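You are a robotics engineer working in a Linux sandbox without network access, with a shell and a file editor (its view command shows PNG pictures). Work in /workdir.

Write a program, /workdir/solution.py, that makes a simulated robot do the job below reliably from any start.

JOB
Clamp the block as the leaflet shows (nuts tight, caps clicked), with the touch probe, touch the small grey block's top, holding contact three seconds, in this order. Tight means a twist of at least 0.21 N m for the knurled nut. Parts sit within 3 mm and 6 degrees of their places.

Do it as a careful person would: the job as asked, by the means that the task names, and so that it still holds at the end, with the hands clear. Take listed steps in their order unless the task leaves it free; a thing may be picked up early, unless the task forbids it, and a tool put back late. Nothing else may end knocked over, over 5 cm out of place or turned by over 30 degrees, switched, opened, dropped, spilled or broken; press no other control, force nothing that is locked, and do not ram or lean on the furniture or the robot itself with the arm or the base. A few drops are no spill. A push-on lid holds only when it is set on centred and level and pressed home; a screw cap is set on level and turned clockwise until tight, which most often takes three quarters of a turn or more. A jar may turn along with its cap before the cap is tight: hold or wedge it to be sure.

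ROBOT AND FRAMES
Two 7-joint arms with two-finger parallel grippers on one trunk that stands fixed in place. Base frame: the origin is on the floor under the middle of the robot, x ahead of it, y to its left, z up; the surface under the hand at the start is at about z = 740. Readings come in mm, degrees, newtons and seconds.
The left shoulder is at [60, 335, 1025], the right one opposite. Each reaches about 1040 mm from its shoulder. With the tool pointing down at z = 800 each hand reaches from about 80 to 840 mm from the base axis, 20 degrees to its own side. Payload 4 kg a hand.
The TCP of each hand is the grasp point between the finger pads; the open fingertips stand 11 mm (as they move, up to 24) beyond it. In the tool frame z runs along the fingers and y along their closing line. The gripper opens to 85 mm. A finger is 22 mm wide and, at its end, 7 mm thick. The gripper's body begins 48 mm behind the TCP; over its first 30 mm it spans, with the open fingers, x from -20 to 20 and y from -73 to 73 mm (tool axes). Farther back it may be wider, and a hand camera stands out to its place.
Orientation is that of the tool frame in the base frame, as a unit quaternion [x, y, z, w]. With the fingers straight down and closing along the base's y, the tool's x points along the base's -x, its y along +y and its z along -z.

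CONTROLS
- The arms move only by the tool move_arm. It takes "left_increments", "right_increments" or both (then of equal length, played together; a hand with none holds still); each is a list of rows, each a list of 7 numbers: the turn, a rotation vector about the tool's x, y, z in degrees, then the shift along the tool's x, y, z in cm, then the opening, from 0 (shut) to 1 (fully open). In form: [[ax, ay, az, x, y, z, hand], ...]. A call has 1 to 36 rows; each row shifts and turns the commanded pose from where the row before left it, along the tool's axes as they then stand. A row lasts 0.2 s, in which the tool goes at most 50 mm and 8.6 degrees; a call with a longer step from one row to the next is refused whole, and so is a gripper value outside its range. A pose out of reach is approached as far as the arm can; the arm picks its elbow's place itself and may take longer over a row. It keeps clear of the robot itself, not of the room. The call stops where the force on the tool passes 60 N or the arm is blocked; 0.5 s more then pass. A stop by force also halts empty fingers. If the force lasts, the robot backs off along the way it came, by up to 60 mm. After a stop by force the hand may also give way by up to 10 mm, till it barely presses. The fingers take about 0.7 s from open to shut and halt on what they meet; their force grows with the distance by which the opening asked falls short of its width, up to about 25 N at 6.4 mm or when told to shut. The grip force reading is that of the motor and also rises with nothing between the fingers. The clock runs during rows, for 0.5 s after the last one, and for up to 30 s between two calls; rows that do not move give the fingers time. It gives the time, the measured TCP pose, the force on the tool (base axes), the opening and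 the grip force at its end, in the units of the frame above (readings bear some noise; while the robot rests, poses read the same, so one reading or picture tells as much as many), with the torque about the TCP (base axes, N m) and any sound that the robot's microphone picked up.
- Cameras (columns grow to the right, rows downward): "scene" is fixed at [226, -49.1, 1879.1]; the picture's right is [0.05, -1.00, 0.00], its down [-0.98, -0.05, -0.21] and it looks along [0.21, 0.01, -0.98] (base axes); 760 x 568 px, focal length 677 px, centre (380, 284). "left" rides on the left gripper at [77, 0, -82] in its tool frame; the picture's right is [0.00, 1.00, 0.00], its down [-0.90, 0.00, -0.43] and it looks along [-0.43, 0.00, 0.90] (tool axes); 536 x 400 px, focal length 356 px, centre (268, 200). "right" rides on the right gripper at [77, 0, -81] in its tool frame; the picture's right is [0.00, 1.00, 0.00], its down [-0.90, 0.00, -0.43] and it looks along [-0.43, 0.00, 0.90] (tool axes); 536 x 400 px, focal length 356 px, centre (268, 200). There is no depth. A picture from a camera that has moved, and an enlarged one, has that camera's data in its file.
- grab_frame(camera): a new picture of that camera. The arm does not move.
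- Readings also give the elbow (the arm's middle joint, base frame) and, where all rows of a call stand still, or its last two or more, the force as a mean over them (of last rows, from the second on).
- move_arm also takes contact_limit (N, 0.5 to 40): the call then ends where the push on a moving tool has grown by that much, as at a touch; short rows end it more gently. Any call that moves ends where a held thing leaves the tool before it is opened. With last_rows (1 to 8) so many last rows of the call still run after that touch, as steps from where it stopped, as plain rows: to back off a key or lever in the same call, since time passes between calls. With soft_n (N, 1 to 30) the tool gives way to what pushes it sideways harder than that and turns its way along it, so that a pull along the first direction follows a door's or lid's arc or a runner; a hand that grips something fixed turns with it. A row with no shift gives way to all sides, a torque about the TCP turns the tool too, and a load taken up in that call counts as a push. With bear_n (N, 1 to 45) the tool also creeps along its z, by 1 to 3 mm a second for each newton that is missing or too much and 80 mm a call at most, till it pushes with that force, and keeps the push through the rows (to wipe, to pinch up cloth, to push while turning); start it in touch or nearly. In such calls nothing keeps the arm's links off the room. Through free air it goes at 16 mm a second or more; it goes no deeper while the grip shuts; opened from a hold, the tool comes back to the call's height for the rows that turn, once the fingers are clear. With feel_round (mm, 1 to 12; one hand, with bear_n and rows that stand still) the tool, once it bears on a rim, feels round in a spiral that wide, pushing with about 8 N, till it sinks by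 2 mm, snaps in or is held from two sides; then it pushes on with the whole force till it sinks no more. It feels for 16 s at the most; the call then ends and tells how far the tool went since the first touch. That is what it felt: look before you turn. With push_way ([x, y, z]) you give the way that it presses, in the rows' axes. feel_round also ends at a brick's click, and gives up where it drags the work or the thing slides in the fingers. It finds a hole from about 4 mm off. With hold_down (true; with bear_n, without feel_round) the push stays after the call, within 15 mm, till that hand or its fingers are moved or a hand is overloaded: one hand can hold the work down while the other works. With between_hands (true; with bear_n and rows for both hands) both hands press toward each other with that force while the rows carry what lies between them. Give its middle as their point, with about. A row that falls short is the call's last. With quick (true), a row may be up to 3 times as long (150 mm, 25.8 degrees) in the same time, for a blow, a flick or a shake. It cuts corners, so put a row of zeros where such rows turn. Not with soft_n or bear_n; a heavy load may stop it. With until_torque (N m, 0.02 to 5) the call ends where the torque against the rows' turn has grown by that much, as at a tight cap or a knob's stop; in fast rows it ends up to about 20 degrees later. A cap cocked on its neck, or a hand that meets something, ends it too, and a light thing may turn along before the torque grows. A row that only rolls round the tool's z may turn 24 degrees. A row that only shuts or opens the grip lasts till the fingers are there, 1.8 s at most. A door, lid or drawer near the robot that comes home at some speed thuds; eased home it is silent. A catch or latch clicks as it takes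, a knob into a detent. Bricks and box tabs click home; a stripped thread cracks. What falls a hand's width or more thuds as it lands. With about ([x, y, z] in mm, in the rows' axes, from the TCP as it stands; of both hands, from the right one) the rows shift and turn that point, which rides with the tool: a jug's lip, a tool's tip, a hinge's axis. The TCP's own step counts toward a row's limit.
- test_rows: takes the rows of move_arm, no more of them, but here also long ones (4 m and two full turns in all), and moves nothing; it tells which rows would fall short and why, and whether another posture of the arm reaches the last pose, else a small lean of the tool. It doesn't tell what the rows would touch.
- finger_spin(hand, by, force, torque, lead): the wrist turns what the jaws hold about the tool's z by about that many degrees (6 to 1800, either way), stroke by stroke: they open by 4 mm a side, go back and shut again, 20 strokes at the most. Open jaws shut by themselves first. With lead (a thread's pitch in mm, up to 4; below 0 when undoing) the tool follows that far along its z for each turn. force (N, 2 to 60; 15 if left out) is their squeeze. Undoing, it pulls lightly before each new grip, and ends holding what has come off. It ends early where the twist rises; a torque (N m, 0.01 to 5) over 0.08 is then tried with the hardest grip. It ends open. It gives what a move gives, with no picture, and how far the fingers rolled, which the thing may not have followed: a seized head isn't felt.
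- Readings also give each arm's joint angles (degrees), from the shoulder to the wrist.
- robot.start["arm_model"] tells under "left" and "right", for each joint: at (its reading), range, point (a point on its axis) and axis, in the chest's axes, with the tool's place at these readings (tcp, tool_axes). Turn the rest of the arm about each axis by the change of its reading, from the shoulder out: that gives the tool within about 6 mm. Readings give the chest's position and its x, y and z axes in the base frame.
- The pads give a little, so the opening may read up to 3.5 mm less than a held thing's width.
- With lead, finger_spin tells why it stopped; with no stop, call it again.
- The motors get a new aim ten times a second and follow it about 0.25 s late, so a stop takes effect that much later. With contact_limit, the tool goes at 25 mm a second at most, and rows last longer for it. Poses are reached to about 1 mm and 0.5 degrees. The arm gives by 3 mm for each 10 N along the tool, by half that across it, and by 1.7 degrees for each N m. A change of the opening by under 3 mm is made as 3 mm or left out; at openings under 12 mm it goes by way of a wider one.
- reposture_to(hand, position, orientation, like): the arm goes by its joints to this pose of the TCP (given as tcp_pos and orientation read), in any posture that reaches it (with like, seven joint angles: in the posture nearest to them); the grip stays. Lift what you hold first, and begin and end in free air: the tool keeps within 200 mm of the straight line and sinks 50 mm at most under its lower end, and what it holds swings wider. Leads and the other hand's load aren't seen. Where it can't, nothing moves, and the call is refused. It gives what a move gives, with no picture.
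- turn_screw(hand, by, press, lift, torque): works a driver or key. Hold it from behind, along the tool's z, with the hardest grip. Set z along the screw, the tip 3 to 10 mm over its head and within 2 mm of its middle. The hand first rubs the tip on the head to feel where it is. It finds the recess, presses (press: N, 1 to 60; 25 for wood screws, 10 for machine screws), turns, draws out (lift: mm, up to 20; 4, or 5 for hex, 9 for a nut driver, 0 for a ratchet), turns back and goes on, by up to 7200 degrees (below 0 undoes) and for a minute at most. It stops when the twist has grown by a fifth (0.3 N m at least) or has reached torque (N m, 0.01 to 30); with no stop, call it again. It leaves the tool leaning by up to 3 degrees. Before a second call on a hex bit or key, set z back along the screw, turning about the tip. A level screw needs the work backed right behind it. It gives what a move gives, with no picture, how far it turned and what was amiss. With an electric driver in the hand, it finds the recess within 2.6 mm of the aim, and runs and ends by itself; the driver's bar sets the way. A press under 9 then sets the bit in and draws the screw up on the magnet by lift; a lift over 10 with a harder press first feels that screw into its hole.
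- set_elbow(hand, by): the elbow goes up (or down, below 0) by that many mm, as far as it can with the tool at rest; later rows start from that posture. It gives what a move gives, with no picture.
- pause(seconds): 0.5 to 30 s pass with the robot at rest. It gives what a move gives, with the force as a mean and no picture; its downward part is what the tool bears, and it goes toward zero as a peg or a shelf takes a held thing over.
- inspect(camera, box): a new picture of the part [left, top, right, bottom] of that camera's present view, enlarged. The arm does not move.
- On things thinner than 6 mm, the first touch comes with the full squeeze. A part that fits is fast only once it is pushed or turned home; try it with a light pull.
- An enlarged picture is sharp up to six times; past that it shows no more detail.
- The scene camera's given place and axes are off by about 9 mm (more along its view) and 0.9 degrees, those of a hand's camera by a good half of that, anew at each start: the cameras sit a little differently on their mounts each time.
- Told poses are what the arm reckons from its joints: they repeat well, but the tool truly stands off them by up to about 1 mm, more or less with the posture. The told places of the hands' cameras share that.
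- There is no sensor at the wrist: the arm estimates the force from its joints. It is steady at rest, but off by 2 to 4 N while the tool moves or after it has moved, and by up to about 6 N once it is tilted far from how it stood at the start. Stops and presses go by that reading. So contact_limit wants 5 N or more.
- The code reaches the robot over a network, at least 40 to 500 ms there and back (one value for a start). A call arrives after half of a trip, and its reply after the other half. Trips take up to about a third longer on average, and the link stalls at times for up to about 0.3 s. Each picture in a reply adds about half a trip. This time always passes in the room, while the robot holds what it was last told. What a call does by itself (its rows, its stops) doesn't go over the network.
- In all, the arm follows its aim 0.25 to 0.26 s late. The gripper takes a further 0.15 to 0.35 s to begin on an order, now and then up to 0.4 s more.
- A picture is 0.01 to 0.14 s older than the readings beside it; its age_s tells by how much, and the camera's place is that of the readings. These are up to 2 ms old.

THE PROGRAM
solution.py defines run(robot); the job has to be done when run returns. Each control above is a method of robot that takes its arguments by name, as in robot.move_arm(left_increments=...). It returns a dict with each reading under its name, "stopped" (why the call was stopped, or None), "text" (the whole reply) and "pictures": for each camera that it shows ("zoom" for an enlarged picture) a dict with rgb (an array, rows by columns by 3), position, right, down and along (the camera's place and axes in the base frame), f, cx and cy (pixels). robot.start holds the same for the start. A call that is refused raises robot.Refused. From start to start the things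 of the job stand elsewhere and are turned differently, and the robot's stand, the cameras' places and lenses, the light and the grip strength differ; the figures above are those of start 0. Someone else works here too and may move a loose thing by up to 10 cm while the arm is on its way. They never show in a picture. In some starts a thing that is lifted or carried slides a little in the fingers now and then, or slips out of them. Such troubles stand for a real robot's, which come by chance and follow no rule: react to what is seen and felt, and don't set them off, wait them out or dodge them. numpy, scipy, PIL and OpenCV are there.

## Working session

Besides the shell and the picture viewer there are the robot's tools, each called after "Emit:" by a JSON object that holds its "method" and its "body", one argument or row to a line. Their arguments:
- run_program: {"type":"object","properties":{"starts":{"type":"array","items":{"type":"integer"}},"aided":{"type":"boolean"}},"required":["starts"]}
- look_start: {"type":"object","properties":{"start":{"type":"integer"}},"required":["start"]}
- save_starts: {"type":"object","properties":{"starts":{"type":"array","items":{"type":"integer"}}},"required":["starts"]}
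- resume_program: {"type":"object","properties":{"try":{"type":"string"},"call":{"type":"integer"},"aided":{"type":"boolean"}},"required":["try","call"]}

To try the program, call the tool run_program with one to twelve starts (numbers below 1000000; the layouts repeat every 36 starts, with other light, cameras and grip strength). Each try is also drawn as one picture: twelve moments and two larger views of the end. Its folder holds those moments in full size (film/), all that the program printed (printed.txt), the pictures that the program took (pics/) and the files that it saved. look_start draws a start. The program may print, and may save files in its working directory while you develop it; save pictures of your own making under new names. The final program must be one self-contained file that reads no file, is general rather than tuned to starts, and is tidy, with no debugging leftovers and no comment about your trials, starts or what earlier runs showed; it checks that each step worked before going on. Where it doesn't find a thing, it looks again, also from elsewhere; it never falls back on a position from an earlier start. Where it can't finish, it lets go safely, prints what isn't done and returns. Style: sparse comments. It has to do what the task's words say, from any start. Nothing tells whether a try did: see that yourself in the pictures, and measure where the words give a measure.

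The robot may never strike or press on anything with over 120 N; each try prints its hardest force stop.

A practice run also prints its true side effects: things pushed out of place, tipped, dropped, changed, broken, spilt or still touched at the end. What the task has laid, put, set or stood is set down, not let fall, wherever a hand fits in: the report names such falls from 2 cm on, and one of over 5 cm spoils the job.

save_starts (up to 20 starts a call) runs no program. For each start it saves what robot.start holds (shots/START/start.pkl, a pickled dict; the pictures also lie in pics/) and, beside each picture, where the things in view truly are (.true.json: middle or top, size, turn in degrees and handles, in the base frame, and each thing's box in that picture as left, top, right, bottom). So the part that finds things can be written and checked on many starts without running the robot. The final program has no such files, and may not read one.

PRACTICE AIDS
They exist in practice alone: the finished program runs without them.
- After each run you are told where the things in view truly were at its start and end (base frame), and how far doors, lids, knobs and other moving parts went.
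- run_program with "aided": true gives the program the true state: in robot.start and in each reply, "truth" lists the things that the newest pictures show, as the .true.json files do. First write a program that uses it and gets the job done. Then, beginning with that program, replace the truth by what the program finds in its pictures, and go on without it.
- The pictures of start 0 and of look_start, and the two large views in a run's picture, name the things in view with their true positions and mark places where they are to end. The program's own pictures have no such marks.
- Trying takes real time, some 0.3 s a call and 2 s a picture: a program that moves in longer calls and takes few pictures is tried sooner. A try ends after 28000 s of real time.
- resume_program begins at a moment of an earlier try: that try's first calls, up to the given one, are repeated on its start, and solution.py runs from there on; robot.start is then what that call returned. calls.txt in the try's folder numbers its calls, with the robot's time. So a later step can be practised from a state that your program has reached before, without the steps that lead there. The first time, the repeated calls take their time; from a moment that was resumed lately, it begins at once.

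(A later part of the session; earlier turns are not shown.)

```bash
cd /workdir; cat src/k_scout.py src/l_hands.py
```

```text
# ---------------------------------------------------------------- moving about and looking

STATIONS = [(-70, 70, 400, 0, 5), (-190, 60, 450, 0, 25.5), (0, 0, 280, -75, 25.5), (0, 0, 280, 75, 25.5),
            (0, 0, 280, 0, -12), (70, 40, 400, 0, 0), (180, 110, 410, 0, -10), (180, 330, 410, 0, -10),
            (50, 300, 400, 0, 0), (-70, 300, 400, 0, 10), (-200, 300, 440, 0, 25.5)]
SIGHT_LINES = [turn(Z, yaw) @ turn(Y, lean) @ Z for lean, count in ((36, 12), (18, 6)) for yaw in range(0, 360, 360 // count)]
CLOSE_MATCH = {shape: 0.42 for shape in STOCK} | {BLOCK: 0.24, PROBE: 0.3, COPPER: 0.3, STRAP: 0.32}
FAIR_MATCH = {shape: 0.72 * match for shape, match in CLOSE_MATCH.items()}


def hand_points(arm, gap=None):
    """Points on the hand at some opening, or as it is with its load."""
    points = np.r_[fingers(round(gap or min(arm.gap, 30))).edges[::3, :3], fingers(FULL_GAP).corners[:0 if gap else None], BODY_POINTS]
    return points if gap or not arm.load else np.r_[points, apply(arm.load.pose, arm.load.shape.edges[:, :3])]


class Scout:
    """Both arms, one at work at a time, and what their cameras find."""

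    def __init__(self, robot):
        self.arms = [Arm(robot, side) for side in SIDES]
        self.busy, self.bench, self.stale = None, None, False
        self.rounds, self.duds = 0, []

    def detour(self):
        """A shift that makes each round of the bench look from other places."""
        self.rounds += 1
        return 45 * (self.rounds > 1) * turn(Z, 137 * self.rounds) @ X

    def sky(self):
        """The lowest height for a hand on its way."""
        centre = np.array([550.0, 0, 0])
        sky = self.bench.relief(centre, 800, 8.0).widened(12) if self.bench else Relief([], Grid((0, 0), (1, 1), 1.0))
        sky.heights = np.maximum(sky.heights + 8, TRAVEL_Z)
        return sky

    def airway(self, arm, target):
        """Poses from over the hand to over target that keep above everything."""
        start, sky, points = arm.aim, self.sky(), hand_points(arm)
        first, last = arm.angles(), arm.chain.angles(target)[0]
        shares = np.linspace(0, 1, 2 + int(max(apart(start, target)[0] / 42, np.abs(last - first).max() / 7.5)))
        tools = np.array([pose(blend(start, target, share)[:3, 3], rot)
                          for share, rot in zip(shares, arm.chain.turning(first, last, shares))])
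        ways = []
        for pull in (0, 100, 200):
            way = tools.copy()
            way[:, 0, 3] -= pull * np.sin(np.pi * shares)
            heights = way[:, 2, 3] - np.minimum(sky.above(placed(way, points)), 0)
            way[:, 2, 3] = heights
            way[1:-1, 2, 3] = ndimage.maximum_filter1d(heights, 3)[1:-1]
            ways.append((pull / 2 + way[:, 2, 3].max() + 100 * np.sum(arm.chain.angles(way)[:, 2] < 8), way))
        return min(ways, key=lambda entry: entry[0])[1]

    def rise(self, arm):
        """Straight up to where the hand is free."""
        lack = -self.sky().above(apply(arm.aim, hand_points(arm)))
        if lack > 3:
            self.go(arm, shifted(arm.aim, lack * Z), step=25)

    def go(self, arm, *targets, **options):
        stopped = arm.glide(*targets, **options)
        if stopped:
            raise Mishap(f"the {arm.side} arm was stopped: {stopped}")

    def travel(self, arm, target, gap=None):
        """To target if that is in free air, else to over it."""
        if self.busy not in (None, arm):
            self.park(self.busy)
        self.busy = arm
        self.rise(arm)
        way = self.airway(arm, target)
        self.go(arm, *way[1:], step=49, degrees=8.5, gap=gap, rest=1)
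        if not arm.on_track():
            note("off track", arm.side, arm.missed, arm.reply["text"].splitlines()[-3:], arm.reply[arm.side + "_joint angles"], arm.chain.joints(way[-1]))  #dev
            self.go(arm, way[-1], rest=1)
        if not arm.on_track():
            self.go(arm, shifted(arm.aim, 60 * Z))
            arm.reposture(shifted(way[-1], 60 * Z))
            self.go(arm, way[-1], rest=1)

    def parking(self, arm):
        return looking(np.array([400, 480 * arm.sign, BENCH_Z]), 420, 0, 20)

    def park(self, arm):
        self.travel(arm, self.parking(arm))
        self.busy = None

    def tour(self, arm, centre):
        """Views of this arm's half of the bench."""
        views = []
        for x, y, distance, yaw, lean in STATIONS:
            tools = [looking(centre + (x - back, arm.sign * (y + back), 0), distance, arm.sign * yaw, lean) for back in (0, 20, 40, 60, 80)]
            for tool in [tool for tool, strain in zip(tools, arm.chain.strain(tools)) if strain < np.inf][:1]:
                self.travel(arm, tool, FULL_GAP)
                views.append(arm.look())
        return views

    def seek_plate(self, arm, detour):
        for x, y in ((520, 80), (520, -60), (520, 220), (620, 80), (420, 80)):
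            tool = looking(detour + (x, y, BENCH_Z), 420)
            if arm.chain.strain(tool) < np.inf:
                self.travel(arm, tool)
                plate, share = find_plate(arm.look())
                if share > 0.72:
                    return plate
        raise Mishap("the fixture plate was not found")

    def survey(self):
        """Finds the plate, corrects both cameras by its holes and takes in the bench."""
        for arm in self.arms:
            arm.reposture(self.parking(arm))
        detour, views = self.detour(), []
        plate = self.seek_plate(self.arms[0], detour)
        for arm in self.arms:
            own = self.tour(arm, plate[:3, 3] + detour)
            fit = calibrate(own, plate)
            if fit is None:
                raise Mishap(f"the {arm.side} camera does not make out the plate's holes")
            plate = plate if views else shifted(fit[1], (plate[2, 3] - fit[1][2, 3]) * Z)
            arm.fix, arm.shift = fit[0], plate[:3, 3] - fit[1][:3, 3]
            arm.mat = np.median([mat_tone(view.rgb) for view in own], 0)
            views += [arm.adopt(view) for view in own]
        note("plate", plate[:3, 3], heading(plate[:3, 0]), arm.shift)  #dev
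        self.bench = Bench(plate, views)
        note("survey", self.bench.parts, self.bench.furniture[3:4] + self.bench.furniture[12:])  #dev
        self.follow_leads()
        for part in [part for part in self.bench.parts if part.shape is COPPER and not part.examined]:
            self.examine(FAMILY[COPPER], part.middle, part)
        self.bench.find_clutter(views)
        return True

    def search(self):
        """Looks over the whole bench again, for things that were moved or lost."""
        bench, detour, views = self.bench, self.detour(), []
        for arm in sorted(self.arms, key=lambda arm: arm is not self.busy):
            views += self.tour(arm, bench.plate[:3, 3] + detour)
        for part in list(bench.parts):
            witnesses = [Witness(view, part.shape, part.middle, 2) for view in best_views(views, part.middle, part.shape.radius, 4)]
            if witnesses and judge(part, witnesses, bench.around(part.middle, 60, [part])).match < 0.2:
                note("gone", part)  #dev
                bench.parts.remove(part)
        known, bench.thorough = len(bench.parts), True
        bench.sort_out(views)
        note("leads", bench.parts[known:], [(round(float(l[0]), 2), l[1][0].name[-5:], l[2].round().tolist()) for l in bench.leads[:6]], show=(views, [], bench.plate[:3, 3], 250))  #dev
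        for part in bench.parts[known:]:
            self.examine(FAMILY[part.shape], part.middle, part)
        self.follow_leads()
        bench.find_clutter(views)
        self.stale = False
        note("search", bench.parts, {s.name: bench.lacks(s) for s in STOCK if bench.lacks(s)})  #dev

    def follow_leads(self):
        """Examines the likeliest places for what is missing; those that were in vain before count less."""
        bench = self.bench

        def worth(lead):
            return lead[0] - 0.13 * sum(family == lead[1] and np.linalg.norm((lead[2] - dud)[:2]) < 20 for family, dud in self.duds)
        for _, family in FAMILIES:
            tries = 3 + sum(bench.lacks(shape) for shape in family)
            for point in [lead[2] for lead in sorted(bench.leads, key=worth, reverse=True) if lead[1] == family]:
                if tries and sum(bench.lacks(shape) for shape in family) > 0 and all(part.distance(point) > 4 for part in bench.parts):
                    tries -= 1
                    if not self.examine(family, point):
                        self.duds.append((family, point))

    def vantages(self, point):
        """Tool poses that look at point from several sides, each with its arm, line of sight and worth."""
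        relief, sky, found = self.bench.relief(point, 130, 3.0), self.sky(), []
        spots = point + np.r_[9 * circle(6), [[0, 0, 0]]]
        for line in SIGHT_LINES:
            clear = np.mean(relief.above(spots[:, None] + np.arange(14, 130, 3)[:, None] * line) > 0)
            for arm, yaw, distance in itertools.product(self.arms, (-60, -30, 0, 30, 60), (270, 330)):
                camera = downward(heading(point - arm.chain.shoulder) + yaw) @ MOUNT[:3, :3]
                off = to_rotvec(swing(camera[:, 2], -line))
                rot = from_rotvec(off - unit(off) * min(np.linalg.norm(off), 17)) @ camera
                found.append((arm, pose(point + distance * line, rot) @ inverse(MOUNT), line, 12 * clear - distance / 100 - line[2] * 10))
        tools = np.array([entry[1] for entry in found])
        free = sky.above(placed(tools, np.r_[BODY_POINTS, fingers(FULL_GAP).corners])) >= 0
        strains = {arm: arm.chain.strain(tools) for arm in self.arms}
        return [(arm, tool, line, worth - strains[arm][k] / 2) for k, (arm, tool, line, worth) in enumerate(found)
                if free[k] and strains[arm][k] < np.inf]

    def close_views(self, point, radius, count=3):
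        choices, views = self.vantages(point), []

        def worth(choice):
            arm, tool, line, merit = choice
            distance, rotation = apart(arm.aim, tool)
            unlike = min([angle(line, view.eye - point) for view in views] + [50])
            return merit + unlike / 4 - max(distance / 225, rotation / 40) - 3 * (arm is not self.busy)
        for _ in range(count if choices else 0):
            arm, tool = max(choices, key=worth)[:2]
            self.travel(arm, tool, FULL_GAP)
            views.append(arm.look(point, radius))
        return views

    def examine(self, family, point, known=None):
        """Looks closely at what lies near point and enters it among the parts; None if it is none of the family."""
        bench, large = self.bench, family[0].turns > 0
        if known in bench.parts:
            bench.parts.remove(known)
        stale, self.stale = self.stale, self.stale or known is not None
        for _ in range(2):
            views = self.close_views(point, family[0].radius * (1.25 if known else 1.7) if large else 36)
            if not views:
                return None
            for view in views:
                bench.mark_furniture(view)
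            thing = bench.fit_large(family[0], views, point, known) if large else bench.fit_any_way(family, views, point)
            note("examine", point, thing, [round(angle(view.eye - point, Z)) for view in views], show=(views, [thing], point, 80 if large else 32))  #dev
            if thing.match < FAIR_MATCH[thing.shape] or np.linalg.norm(thing.middle - point) < max(0.6 * thing.shape.radius, 25):
                break
            point, known = thing.middle, None
        if thing.match < CLOSE_MATCH[thing.shape] or any(overlap(thing, other) for other in bench.built):
            return None
        rivals = [part for part in bench.parts if overlap(thing, part)]
        if any(rival.examined and rival.match > thing.match for rival in rivals):
            return None
        bench.parts = [part for part in bench.parts if part not in rivals] + [thing]
        thing.examined, self.stale = True, stale
        if known and np.linalg.norm(thing.middle - known.middle) < 0.4 * thing.shape.radius:
            thing.failed = known.failed
        return thing


# ---------------------------------------------------------------- handling parts

class Handler(Scout):
    """Takes parts up and sets them down."""

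    def doubt(self, arm, part, reason):
        """Backs away from a part that is not as it seemed and looks at it anew."""
        self.rise(arm)
        part.failed.append((arm, arm.now[:3, 1]))
        self.examine(FAMILY[part.shape], part.middle, part)
        raise Mishap(f"{part.shape.name}: {reason}")

    def sight(self, arm, part):
        """The part as the hand's camera sees it from above."""
        view = arm.look(part.middle, part.shape.radius + 12)
        self.bench.mark_furniture(view)
        others = self.bench.around(part.middle, 60, [part])
        seen = refine(part, [view], others, slack=(5, 5, 0, 0, 0, 5 if part.shape.turns or part.tilt > 10 else 0))
        judge(seen, [Witness(view, part.shape, seen.middle, 2)], others)
        note("sight", seen, seen.middle - part.middle, show=([view], [seen], part.middle, part.shape.radius + 10))  #dev
        if np.linalg.norm(seen.middle - part.middle) > 4 or seen.match < FAIR_MATCH[part.shape]:
            if len(part.failed) < 2:
                self.doubt(arm, part, "not where it was")
            return part
        return seen

    def grasp(self, hop):
        arm, part, grip = hop.arm, hop.start, hop.grip
        self.travel(arm, hop.pick.tool, hop.pick.opening)
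        seen = self.sight(arm, part)
        ideal = seen.pose @ inverse(part.pose) @ hop.pick.tool
        tool = shifted(ideal, hop.pick.rise * Z)
        over = max(seen.corners[:, 2].max() - apply(tool, finger_points(grip.width))[:, 2].min(), 0)
        up = Z - tool[2, 1] * tool[:3, 1]
        self.go(arm, shifted(tool, (over + 6) * up / up[2]), step=25, rest=1)
        deeper = 1.2 * min((part.shape is WASHER) + len(part.failed), 3)
        stopped = arm.glide(shifted(tool, -deeper * Z), step=4, contact_limit=9)
        note("down", stopped, arm.now[:3, 3] - tool[:3, 3], arm.force)  #dev
        if stopped and arm.now[2, 3] > tool[2, 3] + 1.5:
            self.doubt(arm, part, "the fingers met something")
        arm.glide(gap=0)
        note("shut", arm.gap, grip.width, arm.now[:3, 3] - tool[:3, 3], arm.force)  #dev
        if not (grip.width - 4 if grip.firm else EMPTY_GAP) < arm.gap < grip.width + 2:
            arm.glide(gap=hop.pick.opening)
            self.doubt(arm, part, "the fingers did not close on it")
        self.bench.parts.remove(part)
        arm.load = Thing(part.shape, shifted(inverse(ideal) @ seen.pose, apply(inverse(arm.now), ideal[:3, 3]) * (1, 0, 1)))

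    def pick(self, hop):
        note("hop", hop)  #dev
        self.grasp(hop)
        self.go(hop.arm, shifted(hop.arm.aim, 20 * Z), step=6)

    def check_load(self, arm):
        """Measures how the part sits between the pads, where it may have slid or swung; False if it cannot be made out."""
        shape, axes = arm.load.shape, arm.now[:3, :3]
        held = Thing(shape, arm.now @ arm.load.pose)
        view = arm.look(held.middle, shape.radius + 14)
        fine, rough = (Witness(view, shape, held.middle, 25, step, shaded=True) for step in (0, 1.5))

        def likeliest_pose(poses):
            return max(poses, key=lambda where: rough.verdict(where, ())[0])

        def fit(where, slack):
            return judge(refine(Thing(shape, where), [view], slack=slack, axes=axes), [fine])
        where = likeliest_pose(held.pose @ pose(rot=turn(Z, roll)) for roll in range(0, 180 if shape is PROBE else 1, 10))
        seen = fit(where, (1.5, 0.4, 0.7, 0.3, 1.0, 0.3))
        fits = [(seen.score / (1 + 0.15 * ramp(np.linalg.norm((seen.middle - held.middle)[:2]), 1, 3)), seen)]
        pads = apply(arm.now, (fingertip(arm.gap) - 4) * Z)
        for leans in ([0], [-42, -28, -17, -8, 8, 17, 28, 42]):
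            slid = fit(likeliest_pose(pose(pads - slide * Z, turn(axes[:, 1], lean)) @ shifted(where, -pads)
                                      for slide in range(22) for lean in leans), (1, 0.4, 4, 0.3, 3, 0.3))
            distance, degrees = apart(slid.pose, seen.pose)
            fits.append((slid.score / (1.12 + distance / 80 + degrees / (80 if shape.turns else 30)), slid))
        best = max(fits, key=lambda entry: entry[0])[1]
        note("load", round(seen.match, 2), round(best.match, 2), (best.middle - held.middle) @ axes, to_rotvec(best.pose[:3, :3] @ held.pose[:3, :3].T) @ axes, arm.gap, show=([view], [best], held.middle, held.shape.radius + 12))  #dev
        if best.match < FAIR_MATCH[shape]:
            return False
        if shape is PROBE:
            best.pose[:3, :3] = swing(held.pose[:3, 2], best.pose[:3, 2]) @ held.pose[:3, :3]
        arm.load = Thing(shape, inverse(arm.now) @ best.pose)
        if apart(best.pose, held.pose)[1] > 15:
            raise Mishap(f"{shape.name}: has swung in the fingers")
        return True

    def let_go(self, arm, opening):
        arm.load = None
        arm.glide(gap=opening)
        self.go(arm, shifted(arm.aim, 15 * Z), step=6)
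        self.rise(arm)

    def set_down(self, hop):
        """Puts the load on the bench, and enters it among the parts as it then lies."""
        arm, part = hop.arm, Thing(hop.start.shape, goal(hop))
        self.travel(arm, hop.place.tool)
        known = hop.grip.firm and self.check_load(arm)
        tool = part.pose @ inverse(arm.load.pose) if known else hop.place.tool
        tool = shifted(tool, max(hop.place.tool[2, 3] + hop.place.rise - tool[2, 3], -0.8) * Z)
        self.go(arm, shifted(tool, (10 if known else 30) * Z), step=25, rest=1)
        stopped = arm.glide(tool, step=1.5, contact_limit=6)
        note("set down", stopped, arm.now[:3, 3] - tool[:3, 3], arm.force)  #dev
        early = stopped and arm.now[2, 3] > tool[2, 3] + 3
        self.bench.parts.append(part)
        self.let_go(arm, hop.place.opening)
        if not known or early or part.tilt > 10 or hop.place.rise > 2:
            self.examine(FAMILY[part.shape], part.middle, part)

    def drop_off(self, arm):
        """Sets down what the hand still holds, at a free place, as it is held."""
        held = Thing(arm.load.shape, arm.now @ arm.load.pose)
        grip = Grip(inverse(arm.load.pose), round(arm.gap), firm=False)
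        holds = [rest.hold(arm, 0) for rest in rests_as_held(self.bench, [arm], held, [grip])]
        place = min(holds, key=lambda hold: hold.cost)
        if place.cost == np.inf:
            spot = self.bench.free_spots(held)[0]
            tool = resting(held.shape, spot, held.pose[:3, :3]).pose @ grip.tool
            rise = max(BENCH_Z + 1 - apply(tool, hand_points(arm, grip.width))[:, 2].min(), 0)
            place = Hold(0, tool, grip.width + 10, rise)
        self.set_down(Hop(0, arm, grip, held, Hold(0, arm.now, 0, 0), None, place))

    def recover(self):
        """Leaves the hand at work empty and in free air, whatever went before."""
        arm = self.busy
        if arm and arm.load:
            load, arm.load = arm.load, None
            arm.glide(gap=0)
            if arm.gap > EMPTY_GAP:
                arm.load = load
            else:
                self.stale = True
        if arm:
            self.rise(arm)
        if arm and arm.load:
            self.drop_off(arm)

    def drag(self, hop):
        """Slides a part along under the shut fingertips."""
        note("drag", hop)  #dev
        arm, tool = hop.arm, hop.pick.tool
        self.travel(arm, tool, 0)
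        self.go(arm, shifted(tool, 10 * Z), step=25, rest=1)
        arm.glide(shifted(tool, -2 * Z), step=1.5, contact_limit=6)
        way = hop.end.middle - hop.start.middle
        arm.glide(arm.aim, arm.aim, shifted(arm.aim, way), step=3, bear_n=6, push_way=arm.down())
        note("dragged", arm.now[:3, 3] - tool[:3, 3], way, arm.force)  #dev
        self.go(arm, shifted(arm.aim, 15 * Z), step=6)
        self.bench.parts.remove(hop.start)
        self.examine(FAMILY[hop.end.shape], hop.end.middle - way / 4, hop.end)

    def move(self, hop):
        if hop.grip.width:
            self.pick(hop)
            self.set_down(hop)
        else:
            self.drag(hop)

    def covers(self, part):
        """The loose parts that lie over a part."""
        grid = Grid(part.middle[:2] - 80, part.middle[:2] + 80, 1.0)
        return [other for other in self.bench.around(part.middle, part.shape.radius, [part]) if other in self.bench.parts
                and other.middle[2] > part.middle[2] and Relief([other], grid).widened(-1.5).under(part) < -3]

    def hop_aside(self, part, but=()):
        """The best hop to a free place of the bench, upright if that can be."""
        start = Stance(part, self.bench, self.arms, [part, *but])
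        hops = [best_hop(start, rest) for rest in rests(self.bench, self.arms, part)]
        return cheapest(hop._replace(cost=hop.cost + 5 * (hop.end.tilt > 10)) for hop in hops if hop.arm)

    def pinch_aside(self, part):
        ways = list(pinches(part))
        if not ways:
            return NO_HOP
        start = Stance(part, self.bench, self.arms, [part], ways=(ways, part.pose[None]))
        return cheapest(best_hop(start, rest) for rest in rests_as_held(self.bench, self.arms, part, ways))

    def drag_aside(self, part, gain):
        ways = list(presses(part))
        start, *ends = (Stance(thing, self.bench, self.arms, [part], 0.0, ways=(ways, thing.pose[None]))
                        for thing in [part] + slides(self.bench, part, gain)[:6])
        return next((hop for hop in (best_hop(start, end) for end in ends) if hop.arm), NO_HOP)

    def ways_aside(self, part):
        """Hops that bring a part to a free place or make way for that, the best first."""
        for cover in self.covers(part):
            yield from self.ways_aside(cover)
        if self.covers(part):
            return
        yield self.hop_aside(part)
        near = [other for other in self.bench.around(part.middle, 50, [part]) if other in self.bench.parts and not self.covers(other)]
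        near.sort(key=lambda other: other.distance(part.middle))
        if near and self.hop_aside(part, near).arm:
            yield from map(self.hop_aside, near)
        yield self.pinch_aside(part)
        yield self.drag_aside(part, 2)
        yield from map(self.hop_aside, near)
        yield from map(self.pinch_aside, near)
        yield self.drag_aside(part, -np.inf)

    def put_aside(self, parts):
        """One move toward having one of the parts on a free place of the bench."""
        for part in parts:
            for hop in self.ways_aside(part):
                if hop.arm:
                    return self.move(hop)
        self.examine(FAMILY[parts[0].shape], parts[0].middle, parts[0])
        raise Mishap(f"{parts[0].shape.name}: no grip fits")

    def loose(self, shape):
        """The loose parts of a shape; looks for them if none is known."""
        if not any(part.shape is shape for part in self.bench.parts):
            self.search()
        parts = [part for part in self.bench.parts if part.shape is shape]
        if not parts:
            raise Mishap(f"{shape.name}: not found")
        return parts

    def last_hop(self, parts, end, **options):
        """The hop that brings one of the parts to end; where it takes more than one, makes the first and returns None."""
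        hop = NO_HOP
        for part in sorted((part for part in parts if not self.covers(part)), key=lambda part: part.tilt):
            other = plan(self.bench, self.arms, part, Stance(end, self.bench, self.arms, [part], **options), hop.cost)
            hop = cheapest([hop, other._replace(cost=other.cost + 2 * (other.arm is not self.busy))])
        if hop.end is end:
            return hop
        if hop.arm:
            self.move(hop)
        else:
            self.put_aside(parts)
        return None
```

```bash
cd /workdir; cat src/m_job.py
```

```text
# ---------------------------------------------------------------- the job

THREAD_PITCH = 1.25
THREAD_LENGTH = 7.0
NUT_TORQUE = 0.35
LEAST_TORQUE = 0.3
CAP_BORE = 9.8
TOUCH_FORCE = 6.0
TOUCH_SECONDS = 4.0
DROPS = {PIN: 8.0, POST: 8.0, WASHER: 6.0}


class Seat(Thing):
    """Where a part goes; it has lead mm to travel after it meets the hole, the stud or the pins."""

    def __init__(self, shape, plate, place, lead, yaw=0):
        super().__init__(shape, plate @ pose(place, turn(Z, yaw)))
        self.lead, self.leeway, self.tried = lead, 3.5 if shape.turns else 10, False

    def skew(self, part):
        return turned(self.shape, part.pose, self.pose)

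    def takes(self, part):
        """Whether a part is in this seat or has begun to go in; a strap may be askew on its stud."""
        if part.shape is not self.shape:
            return False
        off = (part.pose - self.pose)[:3, 3] if self.shape is STRAP else part.middle - self.middle
        square = part.tilt < 6 and self.skew(part) < 55 if self.shape is STRAP else self.skew(part) < self.leeway
        return square and np.linalg.norm(off[:2]) < 2.2 and -2.5 < off[2] < self.lead - 2

    def holds(self, part):
        return self.takes(part) and self.skew(part) < self.leeway and part.middle[2] < self.middle[2] + 1.8


def leaflet(plate):
    """The leaflet's steps, each with its seats."""
    def on_studs(shape, z):
        return [Seat(shape, plate, (0, 2 * PITCH * way, z), STUD_HEIGHT - z, -90 * way) for way in (1, -1)]
    base = COPPER.height + 6
    washer = base + STRAP.height
    return [[Seat(PIN, plate, (x, y, -STEM_LENGTH), STEM_LENGTH) for x in (PITCH, -PITCH) for y in (PITCH, -PITCH)],
            on_studs(BUSH, 0),
            [Seat(COPPER, plate, (0, 0, 0), PIN.height - STEM_LENGTH, 90)],
            [Seat(BLOCK, plate, (0, 0, COPPER.height), PIN.height - STEM_LENGTH - COPPER.height, 90)],
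            [Seat(POST, plate, (0, 3 * PITCH * way, -STEM_LENGTH), STEM_LENGTH) for way in (1, -1)],
            on_studs(STRAP, base), on_studs(WASHER, washer), on_studs(NUT, washer + WASHER.height),
            on_studs(CAP, STUD_HEIGHT - CAP_BORE)]


class Fitter(Handler):
    """Builds the fixture and probes the block."""

    def __init__(self, robot):
        super().__init__(robot)
        self.touched, self.probe_home = False, None

    @cached_property
    def steps(self):
        return leaflet(self.bench.plate)

    def open_steps(self):
        steps = [[seat for seat in step if seat not in self.bench.built] for step in self.steps]
        return [step for step in steps if step]

    def in_the_way(self, seat):
        """Loose parts on the plate that must go before this seat is filled; pins and bushes may wait for their turn."""
        found = []
        for part in self.bench.parts:
            corners = apply(inverse(self.bench.plate), part.corners)
            on_plate = np.any((np.abs(corners[:, :2]) < (88, 123)).all(1))
            waits = part.shape in (PIN, BUSH) and np.linalg.norm((part.middle - seat.middle)[:2]) > 14 + part.shape.radius
            if on_plate and not waits:
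                found.append(part)
        return sorted(found, key=lambda part: part.shape is seat.shape)

    def align(self, hop):
        """Brings the load over its seat; gives the tool pose that would seat it."""
        arm, seat = hop.arm, hop.end
        self.go(arm, shifted(goal(hop) @ inverse(arm.load.pose), (seat.lead + 20) * Z), step=25, rest=1)
        self.check_load(arm)
        view = arm.look()
        note("built", [(thing.shape.name[-4:], round(float(judge(Thing(thing.shape, thing.pose), [Witness(view, thing.shape, thing.middle, 2)], self.bench.around(thing.middle, 60, [thing])).match), 2)) for thing in self.bench.built])  #dev
        strike([view], self.bench.around(seat.middle, 200, self.bench.furniture[:1]) + [Thing(seat.shape, arm.now @ arm.load.pose)])
        error = plate_error(view, self.bench.plate)
        note("plate error", error)  #dev
        return shifted(goal(hop), 0 if error is None else error) @ inverse(arm.load.pose)

    def feed(self, arm, tool, lead, rise):
        """Lowers the load to rise mm over its seat, or till it is stopped; tells how far short it is."""
        for height, step, limit in ((lead - 4, 1.4, 7), (rise + 3, 3, 9), (rise or -1.5, 1, 7)):
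            if tool[2, 3] + height < arm.aim[2, 3]:
                stopped = arm.glide(shifted(tool, height * Z), step=step, contact_limit=limit)
                note("feed", stopped, arm.now[:3, 3] - tool[:3, 3], arm.force)  #dev
                if stopped:
                    break
        return arm.now[2, 3] - tool[2, 3] - rise

    def insert(self, hop):
        """Puts the load into its seat, by feel if it catches; gives the tool pose at which it is home."""
        arm, seat = hop.arm, hop.end
        play = {NUT: THREAD_LENGTH, CAP: 2}.get(seat.shape, 0) + 2.5
        for attempt in range(3):
            tool = self.align(hop)
            rise = max(hop.place.tool[2, 3] + hop.place.rise - tool[2, 3], 0) * (hop.place.rise > 0)
            self.go(arm, shifted(tool, (seat.lead + 5) * Z), step=6, rest=1)
            short = self.feed(arm, tool, seat.lead, rise)
            if short > play and attempt:
                arm.glide(rest=4, bear_n=10, feel_round=3, push_way=arm.down())
                note("felt", arm.now[:3, 3] - tool[:3, 3], arm.force, arm.reply["text"].splitlines()[-3:])  #dev
                tool = shifted(tool, (arm.now - tool)[:3, 3] * (1, 1, 0))
                short = self.feed(arm, tool, seat.lead, rise)
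            if short < play:
                return tool
        raise Mishap(f"{seat.shape.name}: does not go in")

    def tighten(self, arm, tool):
        """Runs the nut down till the twist is reached; a weak hand may slip at one that is still enough."""
        enough = False
        for force in (15, 15, 15, 40, 40, 40):
            stopped = arm.call("finger_spin", by=1800, force=force, lead=THREAD_PITCH, torque=NUT_TORQUE) or ""
            note("spin", arm.now[:3, 3] - tool[:3, 3], arm.gap, arm.force, arm.torque, stopped or None, arm.reply["text"].splitlines()[-3:])  #dev
            arm.load, arm.opening = None, arm.gap
            if enough or "torque asked" in stopped:
                return True
            enough = any(float(twist) >= LEAST_TORQUE for twist in re.findall(r"at about (\d+\.\d+) N m", stopped))
            self.go(arm, pose(tool[:3, 3] + 2 * Z, arm.aim[:3, :3]), step=2)
        return enough

    def click(self, arm):
        """Presses the cap harder and harder till it is heard to snap on."""
        for force in (12, 20, 28):
            if "snap" not in arm.heard:
                arm.glide(rest=8, bear_n=force)
                note("press", arm.now[:3, 3], arm.force)  #dev
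        return "snap" in arm.heard

    def finish(self, hop, tool):
        """Fastens a nut or a cap, lets go and looks whether the part sits right."""
        arm, seat = hop.arm, hop.end
        fast = self.tighten(arm, tool) if seat.shape is NUT else seat.shape is not CAP or self.click(arm) or seat.tried
        seat.tried = True
        self.let_go(arm, max(hop.place.opening, arm.gap))
        view = arm.look(seat.middle, seat.shape.radius + 12)
        others = self.bench.around(seat.middle, 60)
        seen = refine(seat, [view], others, slack=(0.6, 0.6, 3, 0, 0, 3))
        judge(seen, [Witness(view, seat.shape, seen.middle, 2)], others)
        note("confirm", seen, seen.middle - seat.middle, fast, show=([view], [seen], seat.middle, seat.shape.radius + 10))  #dev
        if not (fast and seen.match > FAIR_MATCH[seat.shape] and seat.holds(seen)):
            seen = self.examine(FAMILY[seat.shape], seat.middle, seat)
            if not (fast and seen and seat.holds(seen)):
                raise Mishap(f"{seat.shape.name}: not home")
            self.bench.parts.remove(seen)
        self.bench.built.append(seat)

    def settle(self, seat, part):
        """Finishes a part that is found on its stud or in its hole."""
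        if seat.holds(part) and seat.shape not in (NUT, CAP):
            self.bench.parts.remove(part)
            self.bench.built.append(seat)
            return
        stance = Stance(seat, self.bench, self.arms, [part], plumb=seat.shape is not STRAP)
        hop = best_hop(Stance(part, self.bench, self.arms, [part]) if seat.shape is STRAP else stance, stance)
        if not hop.arm:
            self.put_aside([part])
            return
        arm, off = hop.arm, part.middle - hop.start.middle
        self.grasp(hop._replace(start=part, pick=hop.pick._replace(tool=shifted(hop.pick.tool, off))))
        tool = seat.pose @ inverse(arm.load.pose) if seat.shape is STRAP else shifted(arm.now, -off[2] * Z)
        self.go(arm, shifted(tool, (arm.now - tool)[2, 3] * Z), step=1.5, degrees=1.5)
        arm.heard = ""
        if self.feed(arm, tool, seat.lead, 0) > 2.5 and seat.shape not in (NUT, CAP):
            raise Mishap(f"{seat.shape.name}: stuck")
        self.finish(hop, tool)

    def strap_is_straight(self, nut):
        """Looks at the strap under a nut's seat; one that was knocked askew counts as loose again."""
        seat = next(seat for seat in self.bench.built if seat.shape is STRAP and apart(seat.pose, nut.pose)[0] < PITCH)
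        views, others = self.close_views(seat.middle, 55, 2), self.bench.around(seat.middle, 60, [seat])
        witnesses = [Witness(view, STRAP, seat.middle, 25, 2.0) for view in views]
        swung = [judge(Thing(STRAP, seat.pose @ pose(rot=turn(Z, yaw))), witnesses, others) for yaw in range(-51, 52, 3)]
        seen = refine(likeliest(swung)[0], views, others, slack=(1, 1, 0, 0, 0, 3))
        note("strap", seen, seat.skew(seen), likeliest(swung)[0], show=(views, [seen], seat.middle, 60))  #dev
        if seat.skew(seen) > 1.5 * seat.leeway:
            self.bench.built.remove(seat)
            self.bench.parts.append(seen)
        return seat in self.bench.built

    def fill(self, seat):
        """One move toward filling an empty seat."""
        found = self.in_the_way(seat)
        if len(found) > 1 or found and found[0].shape is not seat.shape:
            self.put_aside(found[:1])
            return
        hop = self.last_hop(found or self.loose(seat.shape), seat, drop=DROPS.get(seat.shape, 1.0),
                            plumb=seat.shape in (BUSH, WASHER, NUT, CAP))
        if hop and (seat.shape is not NUT or self.strap_is_straight(seat)):
            self.pick(hop)
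            self.travel(hop.arm, hop.place.tool)
            hop.arm.heard = ""
            self.finish(hop, self.insert(hop))

    def build(self):
        """One move toward the leaflet's next step; True once all are done."""
        for step in self.open_steps()[:1]:
            begun = [(seat, part) for seat in step for part in self.bench.parts if seat.takes(part)]
            if begun:
                self.settle(*begun[0])
            elif any(part.shape is step[0].shape for part in self.bench.parts):
                self.fill(step[0])
            else:
                self.loose(step[0].shape)
        return not self.open_steps()

    def hold_contact(self, arm, tool):
        """Lowers the probe's tip onto the block and keeps it there; False if the contact did not last."""
        if arm.glide(shifted(tool, 6 * Z), step=2, contact_limit=8):
            return False
        free = arm.bearing(1.0)
        stopped = arm.glide(shifted(tool, -5 * Z), step=1, contact_limit=6)
        note("touch", stopped, arm.now[:3, 3] - tool[:3, 3], free, arm.force)  #dev
        if abs(arm.now[2, 3] - tool[2, 3]) > 4:
            return False
        for _ in range(12):
            if arm.bearing(0.5) > free + TOUCH_FORCE:
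                forces = [arm.bearing(TOUCH_SECONDS / 4) for _ in range(4)]
                note("held", arm.now[:3, 3] - tool[:3, 3], free, forces, show=([arm.look()], [Thing(PROBE, arm.now @ arm.load.pose)], None, 0))  #dev
                return min(forces) > free + 0.6 * TOUCH_FORCE and arm.gap > EMPTY_GAP
            self.go(arm, shifted(arm.aim, -0.8 * Z))
        return False

    def probe(self):
        """One move toward touching the block's top; True once that is done."""
        if self.touched:
            return True
        parts = self.loose(PROBE)
        self.probe_home = self.probe_home or parts[0]
        hop = self.last_hop(parts, Seat(PROBE, self.bench.plate, (0, 0, COPPER.height + BLOCK.height), 5))
        if hop:
            self.pick(hop)
            self.travel(hop.arm, hop.place.tool)
            self.touched = any(self.hold_contact(hop.arm, self.align(hop)) for _ in range(3))
            self.go(hop.arm, shifted(hop.arm.aim, 15 * Z), step=5)
            self.set_down(hop._replace(place=hop.pick))
        return self.touched

    def put_back(self):
        """One move toward having the probe where it lay; True once it is there."""
        part, home = self.loose(PROBE)[0], self.probe_home
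        if np.linalg.norm(part.middle - home.middle) < 25 and angle(part.pose[:3, 2], home.pose[:3, 2]) < 18:
            return True
        hop = self.last_hop([part], home, drop=3.0)
        if hop:
            self.move(hop)
        return False

    def persist(self, action):
        """Repeats an action until it says that it is done, for as long as the work gets on."""
        moves, mishaps, built, last = 0, 0, 0, "no headway"
        while moves < 30 and mishaps < 9:
            try:
                self.recover()
                if self.stale:
                    self.search()
                if action():
                    return
            except (Mishap, ValueError, IndexError) as mishap:
                note("MISHAP", mishap, "" if isinstance(mishap, Mishap) else __import__("traceback").format_exc())  #dev
                mishaps, last = mishaps + 1, mishap
            moves += 1
            if self.bench and len(self.bench.built) > built:
                moves, mishaps, built = 0, 0, len(self.bench.built)
                checkpoint(self)  #dev
        raise Mishap(last)

    def withdraw(self):
        """Sets down what a hand still holds and takes the hands away from the work."""
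        for _ in range(3):
            try:
                self.recover()
                if self.busy:
                    self.park(self.busy)
                return
            except (Mishap, ValueError, IndexError) as mishap:
                print(f"While taking the hands away: {mishap}")

    def not_done(self):
        steps = [f"{len(step)} x {step[0].shape.name}" for step in self.open_steps()] if self.bench else ["the fixture"]
        return steps + ["the touch with the probe"] * (not self.touched) or ["putting the probe back"]


def run(robot):
    fitter = Fitter(robot)
    try:
        for action in (fitter.survey, fitter.build, fitter.probe, fitter.put_back):
            fitter.persist(action)
            checkpoint(fitter)  #dev
    except Mishap as mishap:
        print(f"Not done: {', '.join(fitter.not_done())} ({mishap})")
    fitter.withdraw()
```

```bash
cd /workdir; cp final.py final_before.py; grep -n '.\{121,\}' src/*.py | grep -v '#dev'
```

```text
src/b_shapes.py:168:HOLDER = Shape("probe holder", [lathe("grey", (0, 30), (6.5, 30)), lathe("grey", (6.5, 19), (54, 19)), mouth(54, 14)], 0, 7)
src/b_shapes.py:175:BUSH = Shape("brass bush", [lathe("brass", (0, 8.3), (0.5, 8.8), (10.9, 8.8), (11.4, 8.3)), mouth(0, 5), mouth(11.4, 5)])
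src/b_shapes.py:184:                             box("grey", (-13.4, 13.4), (-7.3, 7.3), (40, 54)), box("grey", (-20, 20), (-10, 10), (54, 62))], 2, 7)
src/c_zrelief.py:38:        other.heights = (cv2.dilate if by > 0 else cv2.erode)(self.heights, disc(abs(by) / self.grid.step + 0.3).astype(np.uint8))
src/c_zrelief.py:42:        rows, columns = (np.clip(((points[..., k] - self.grid.low[k]) / self.grid.step + 0.5).astype(int), 0, self.grid.shape[k] - 1)
src/e_fit.py:65:            weights = unhidden(points, view, others) * lengths * edges[:, 13] / shape.spacing / (1 + (0.03 / (strength + 1e-6)) ** 2)
src/e_fit.py:117:        shifts = np.round(np.clip(self.view.project(point + moves) - self.view.project(point), -self.margin, self.margin))
src/e_fit.py:187:    """The best of some unlike guesses once they are refined; a thing is likelier to stand level and to rest on the ground."""
src/h_arm.py:29:        lean = np.arccos(wrist[:, 2] / reach) - np.arctan2(self.fore * np.sin(bend), self.upper + self.fore * np.cos(bend))
src/h_arm.py:42:        within = ((inward * angles[:, 0] < 80) & (elbow > 13) & (elbow < 135) & (twist < 115) & (bend > 12) & (bend < 108)
src/h_arm.py:120:        """Splits the camera's told place, seen from the TCP, into its mount on the hand and a level bias of the readings."""
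src/i_bench.py:76:        ground = Relief([thing for thing in things if thing in self.furniture], Grid(point[:2] - 120, point[:2] + 120, 1.0))
src/i_bench.py:87:        bare = (relief.heights < BENCH_Z + 1) & (points[..., 0] > max(self.front + 25, 270)) & (np.abs(points[..., 1] - self.plate[1, 3]) < 350)
src/i_bench.py:113:        for shape, size, level in ((RACK, (176, 172), 8), (RAILS, (144, 128), 8), (HOLDER, (50, 50), 8), (CAN, (52, 52), 96)):
src/i_bench.py:136:        return [self.plate @ pose(at) for at in HOLES] + [rack @ pose(np.add(at, 18 * Z)) for rack in racks for at in RACK_HOLES]
src/i_bench.py:139:        dark = [Thing(HOLE, where) for where in self.holes()] + [thing for thing in self.furniture if thing.shape is HOLDER]
src/i_bench.py:145:        """Places where a colour shows in a patch of about the shape's size, each with its strength; lines count less."""
src/i_bench.py:192:        return polish(guesses, views, tries, self.ground(point, but), self.around(point, 80 if large else 60, but), 6.0 if large else 4.0)
src/i_bench.py:197:        rough = [guess for place in places for guess in self.scan_over(shape, views, place, tumbles(shape), (25, 25, 35), 5.0)[:60]]
src/i_bench.py:219:        return self.fit_among(scan(shape, views, guess.middle, ways or [guess.pose[:3, :3]], (9, 9, 9), 3.0), views, 2, [guess])
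src/i_bench.py:236:                fits += [self.fit_among(scan(shape, views, seed, attitudes(shape), (shape.radius / 2, shape.radius / 2, 6), 2.0), views, 4)
src/i_bench.py:304:        edge = max((front[np.abs((front - a) @ unit((b - a)[::-1] * [1, -1])) < 4] for a, b in pairs), key=len, default=front)
src/j_plan.py:7:LYING = {BLOCK: [turn(X, 105.8), turn(Y, 125.5)], STRAP: [turn(Y, -90), turn(X, 90), turn(X, 180)], COPPER: [], WASHER: []}
src/j_plan.py:33:        if shape is PROBE and (depth < 8 or np.abs(apply(inverse(grip.tool), shape.pieces[-1].corners)[:, 0]).min() < 23):
src/j_plan.py:36:            yield grip._replace(cost=grip.cost + 0.4 * max(min(high - low, 14) - contact, 0) + 1.3 * max(6 - inside.max(), 0))
src/j_plan.py:49:            yield grip._replace(cost=4 + width / 8 + 2.5 * shape.radius / area + np.linalg.norm(point - shape.middle) / 8)
src/j_plan.py:74:    for yaw, tilt, depth, aside in itertools.product(range(0, 360, 10), range(-40, 41, 20), range(-9, 7, 3), (0, -6, 6)):
src/j_plan.py:92:    for yaw, tilt, off in itertools.product(range(0, 360, 15), (0, -20, 20), np.r_[[0 * Z], 3 * circle(8), 6 * circle(8)]):
src/j_plan.py:154:            again = sum(3.0 * (np.abs(tools[:, :3, 1] @ line) > 0.9) + 2.0 * (arm is other) for other, line in thing.failed)
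src/j_plan.py:160:        fine, coarse = (self.bench.relief(self.thing.middle, reach, step, self.but) for reach, step in ((130, 1.0), (400, 4.0)))
src/j_plan.py:219:    return [Stance(thing, bench, arms, [part], 6.0 if shape in (POST, BUSH, WASHER, NUT, CAP) else 1.0) for thing in things
src/j_plan.py:228:        stances.append(Stance(things[0], bench, arms, [part], 15.0, ways=(ways, np.array([thing.pose for thing in things]))))
src/j_plan.py:233:    """Places that a part can be slid to, where it gains that much in room and nearness to the middle; the best first."""
src/j_plan.py:242:        track = list(itertools.takewhile(lambda thing: relief.under(thing) > floor, (part.moved(way * far) for far in range(4, 45, 4))))
src/j_plan.py:257:    """The first hop of the easiest way to bring a part to a stance, with the cost of the whole way, if that is under limit."""
src/j_plan.py:265:    for (one, first), (other, last) in sorted(pairs, key=lambda pair: pair[0][1].cost + pair[1][1].cost + HOP_COST * (pair[0][0] is not pair[1][0])):
src/k_scout.py:8:SIGHT_LINES = [turn(Z, yaw) @ turn(Y, lean) @ Z for lean, count in ((36, 12), (18, 6)) for yaw in range(0, 360, 360 // count)]
src/k_scout.py:15:    points = np.r_[fingers(round(gap or min(arm.gap, 30))).edges[::3, :3], fingers(FULL_GAP).corners[:0 if gap else None], BODY_POINTS]
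src/k_scout.py:94:            tools = [looking(centre + (x - back, arm.sign * (y + back), 0), distance, arm.sign * yaw, lean) for back in (0, 20, 40, 60, 80)]
src/k_scout.py:140:            witnesses = [Witness(view, part.shape, part.middle, 2) for view in best_views(views, part.middle, part.shape.radius, 4)]
src/k_scout.py:159:            return lead[0] - 0.13 * sum(family == lead[1] and np.linalg.norm((lead[2] - dud)[:2]) < 20 for family, dud in self.duds)
src/k_scout.py:163:                if tries and sum(bench.lacks(shape) for shape in family) > 0 and all(part.distance(point) > 4 for part in bench.parts):
src/k_scout.py:178:                found.append((arm, pose(point + distance * line, rot) @ inverse(MOUNT), line, 12 * clear - distance / 100 - line[2] * 10))
src/k_scout.py:211:            thing = bench.fit_large(family[0], views, point, known) if large else bench.fit_any_way(family, views, point)
src/k_scout.py:213:            if thing.match < FAIR_MATCH[thing.shape] or np.linalg.norm(thing.middle - point) < max(0.6 * thing.shape.radius, 25):
src/l_hands.py:49:        arm.load = Thing(part.shape, shifted(inverse(ideal) @ seen.pose, apply(inverse(arm.now), ideal[:3, 3]) * (1, 0, 1)))
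src/l_hands.py:57:        """Measures how the part sits between the pads, where it may have slid or swung; False if it cannot be made out."""
src/l_hands.py:68:        where = likeliest_pose(held.pose @ pose(rot=turn(Z, roll)) for roll in range(0, 180 if shape is PROBE else 1, 10))
src/l_hands.py:162:        return [other for other in self.bench.around(part.middle, part.shape.radius, [part]) if other in self.bench.parts
src/l_hands.py:191:        near = [other for other in self.bench.around(part.middle, 50, [part]) if other in self.bench.parts and not self.covers(other)]
src/l_hands.py:220:        """The hop that brings one of the parts to end; where it takes more than one, makes the first and returns None."""
src/m_job.py:73:            waits = part.shape in (PIN, BUSH) and np.linalg.norm((part.middle - seat.middle)[:2]) > 14 + part.shape.radius
src/m_job.py:85:        strike([view], self.bench.around(seat.middle, 200, self.bench.furniture[:1]) + [Thing(seat.shape, arm.now @ arm.load.pose)])
src/m_job.py:182:        swung = [judge(Thing(STRAP, seat.pose @ pose(rot=turn(Z, yaw))), witnesses, others) for yaw in range(-51, 52, 3)]
```

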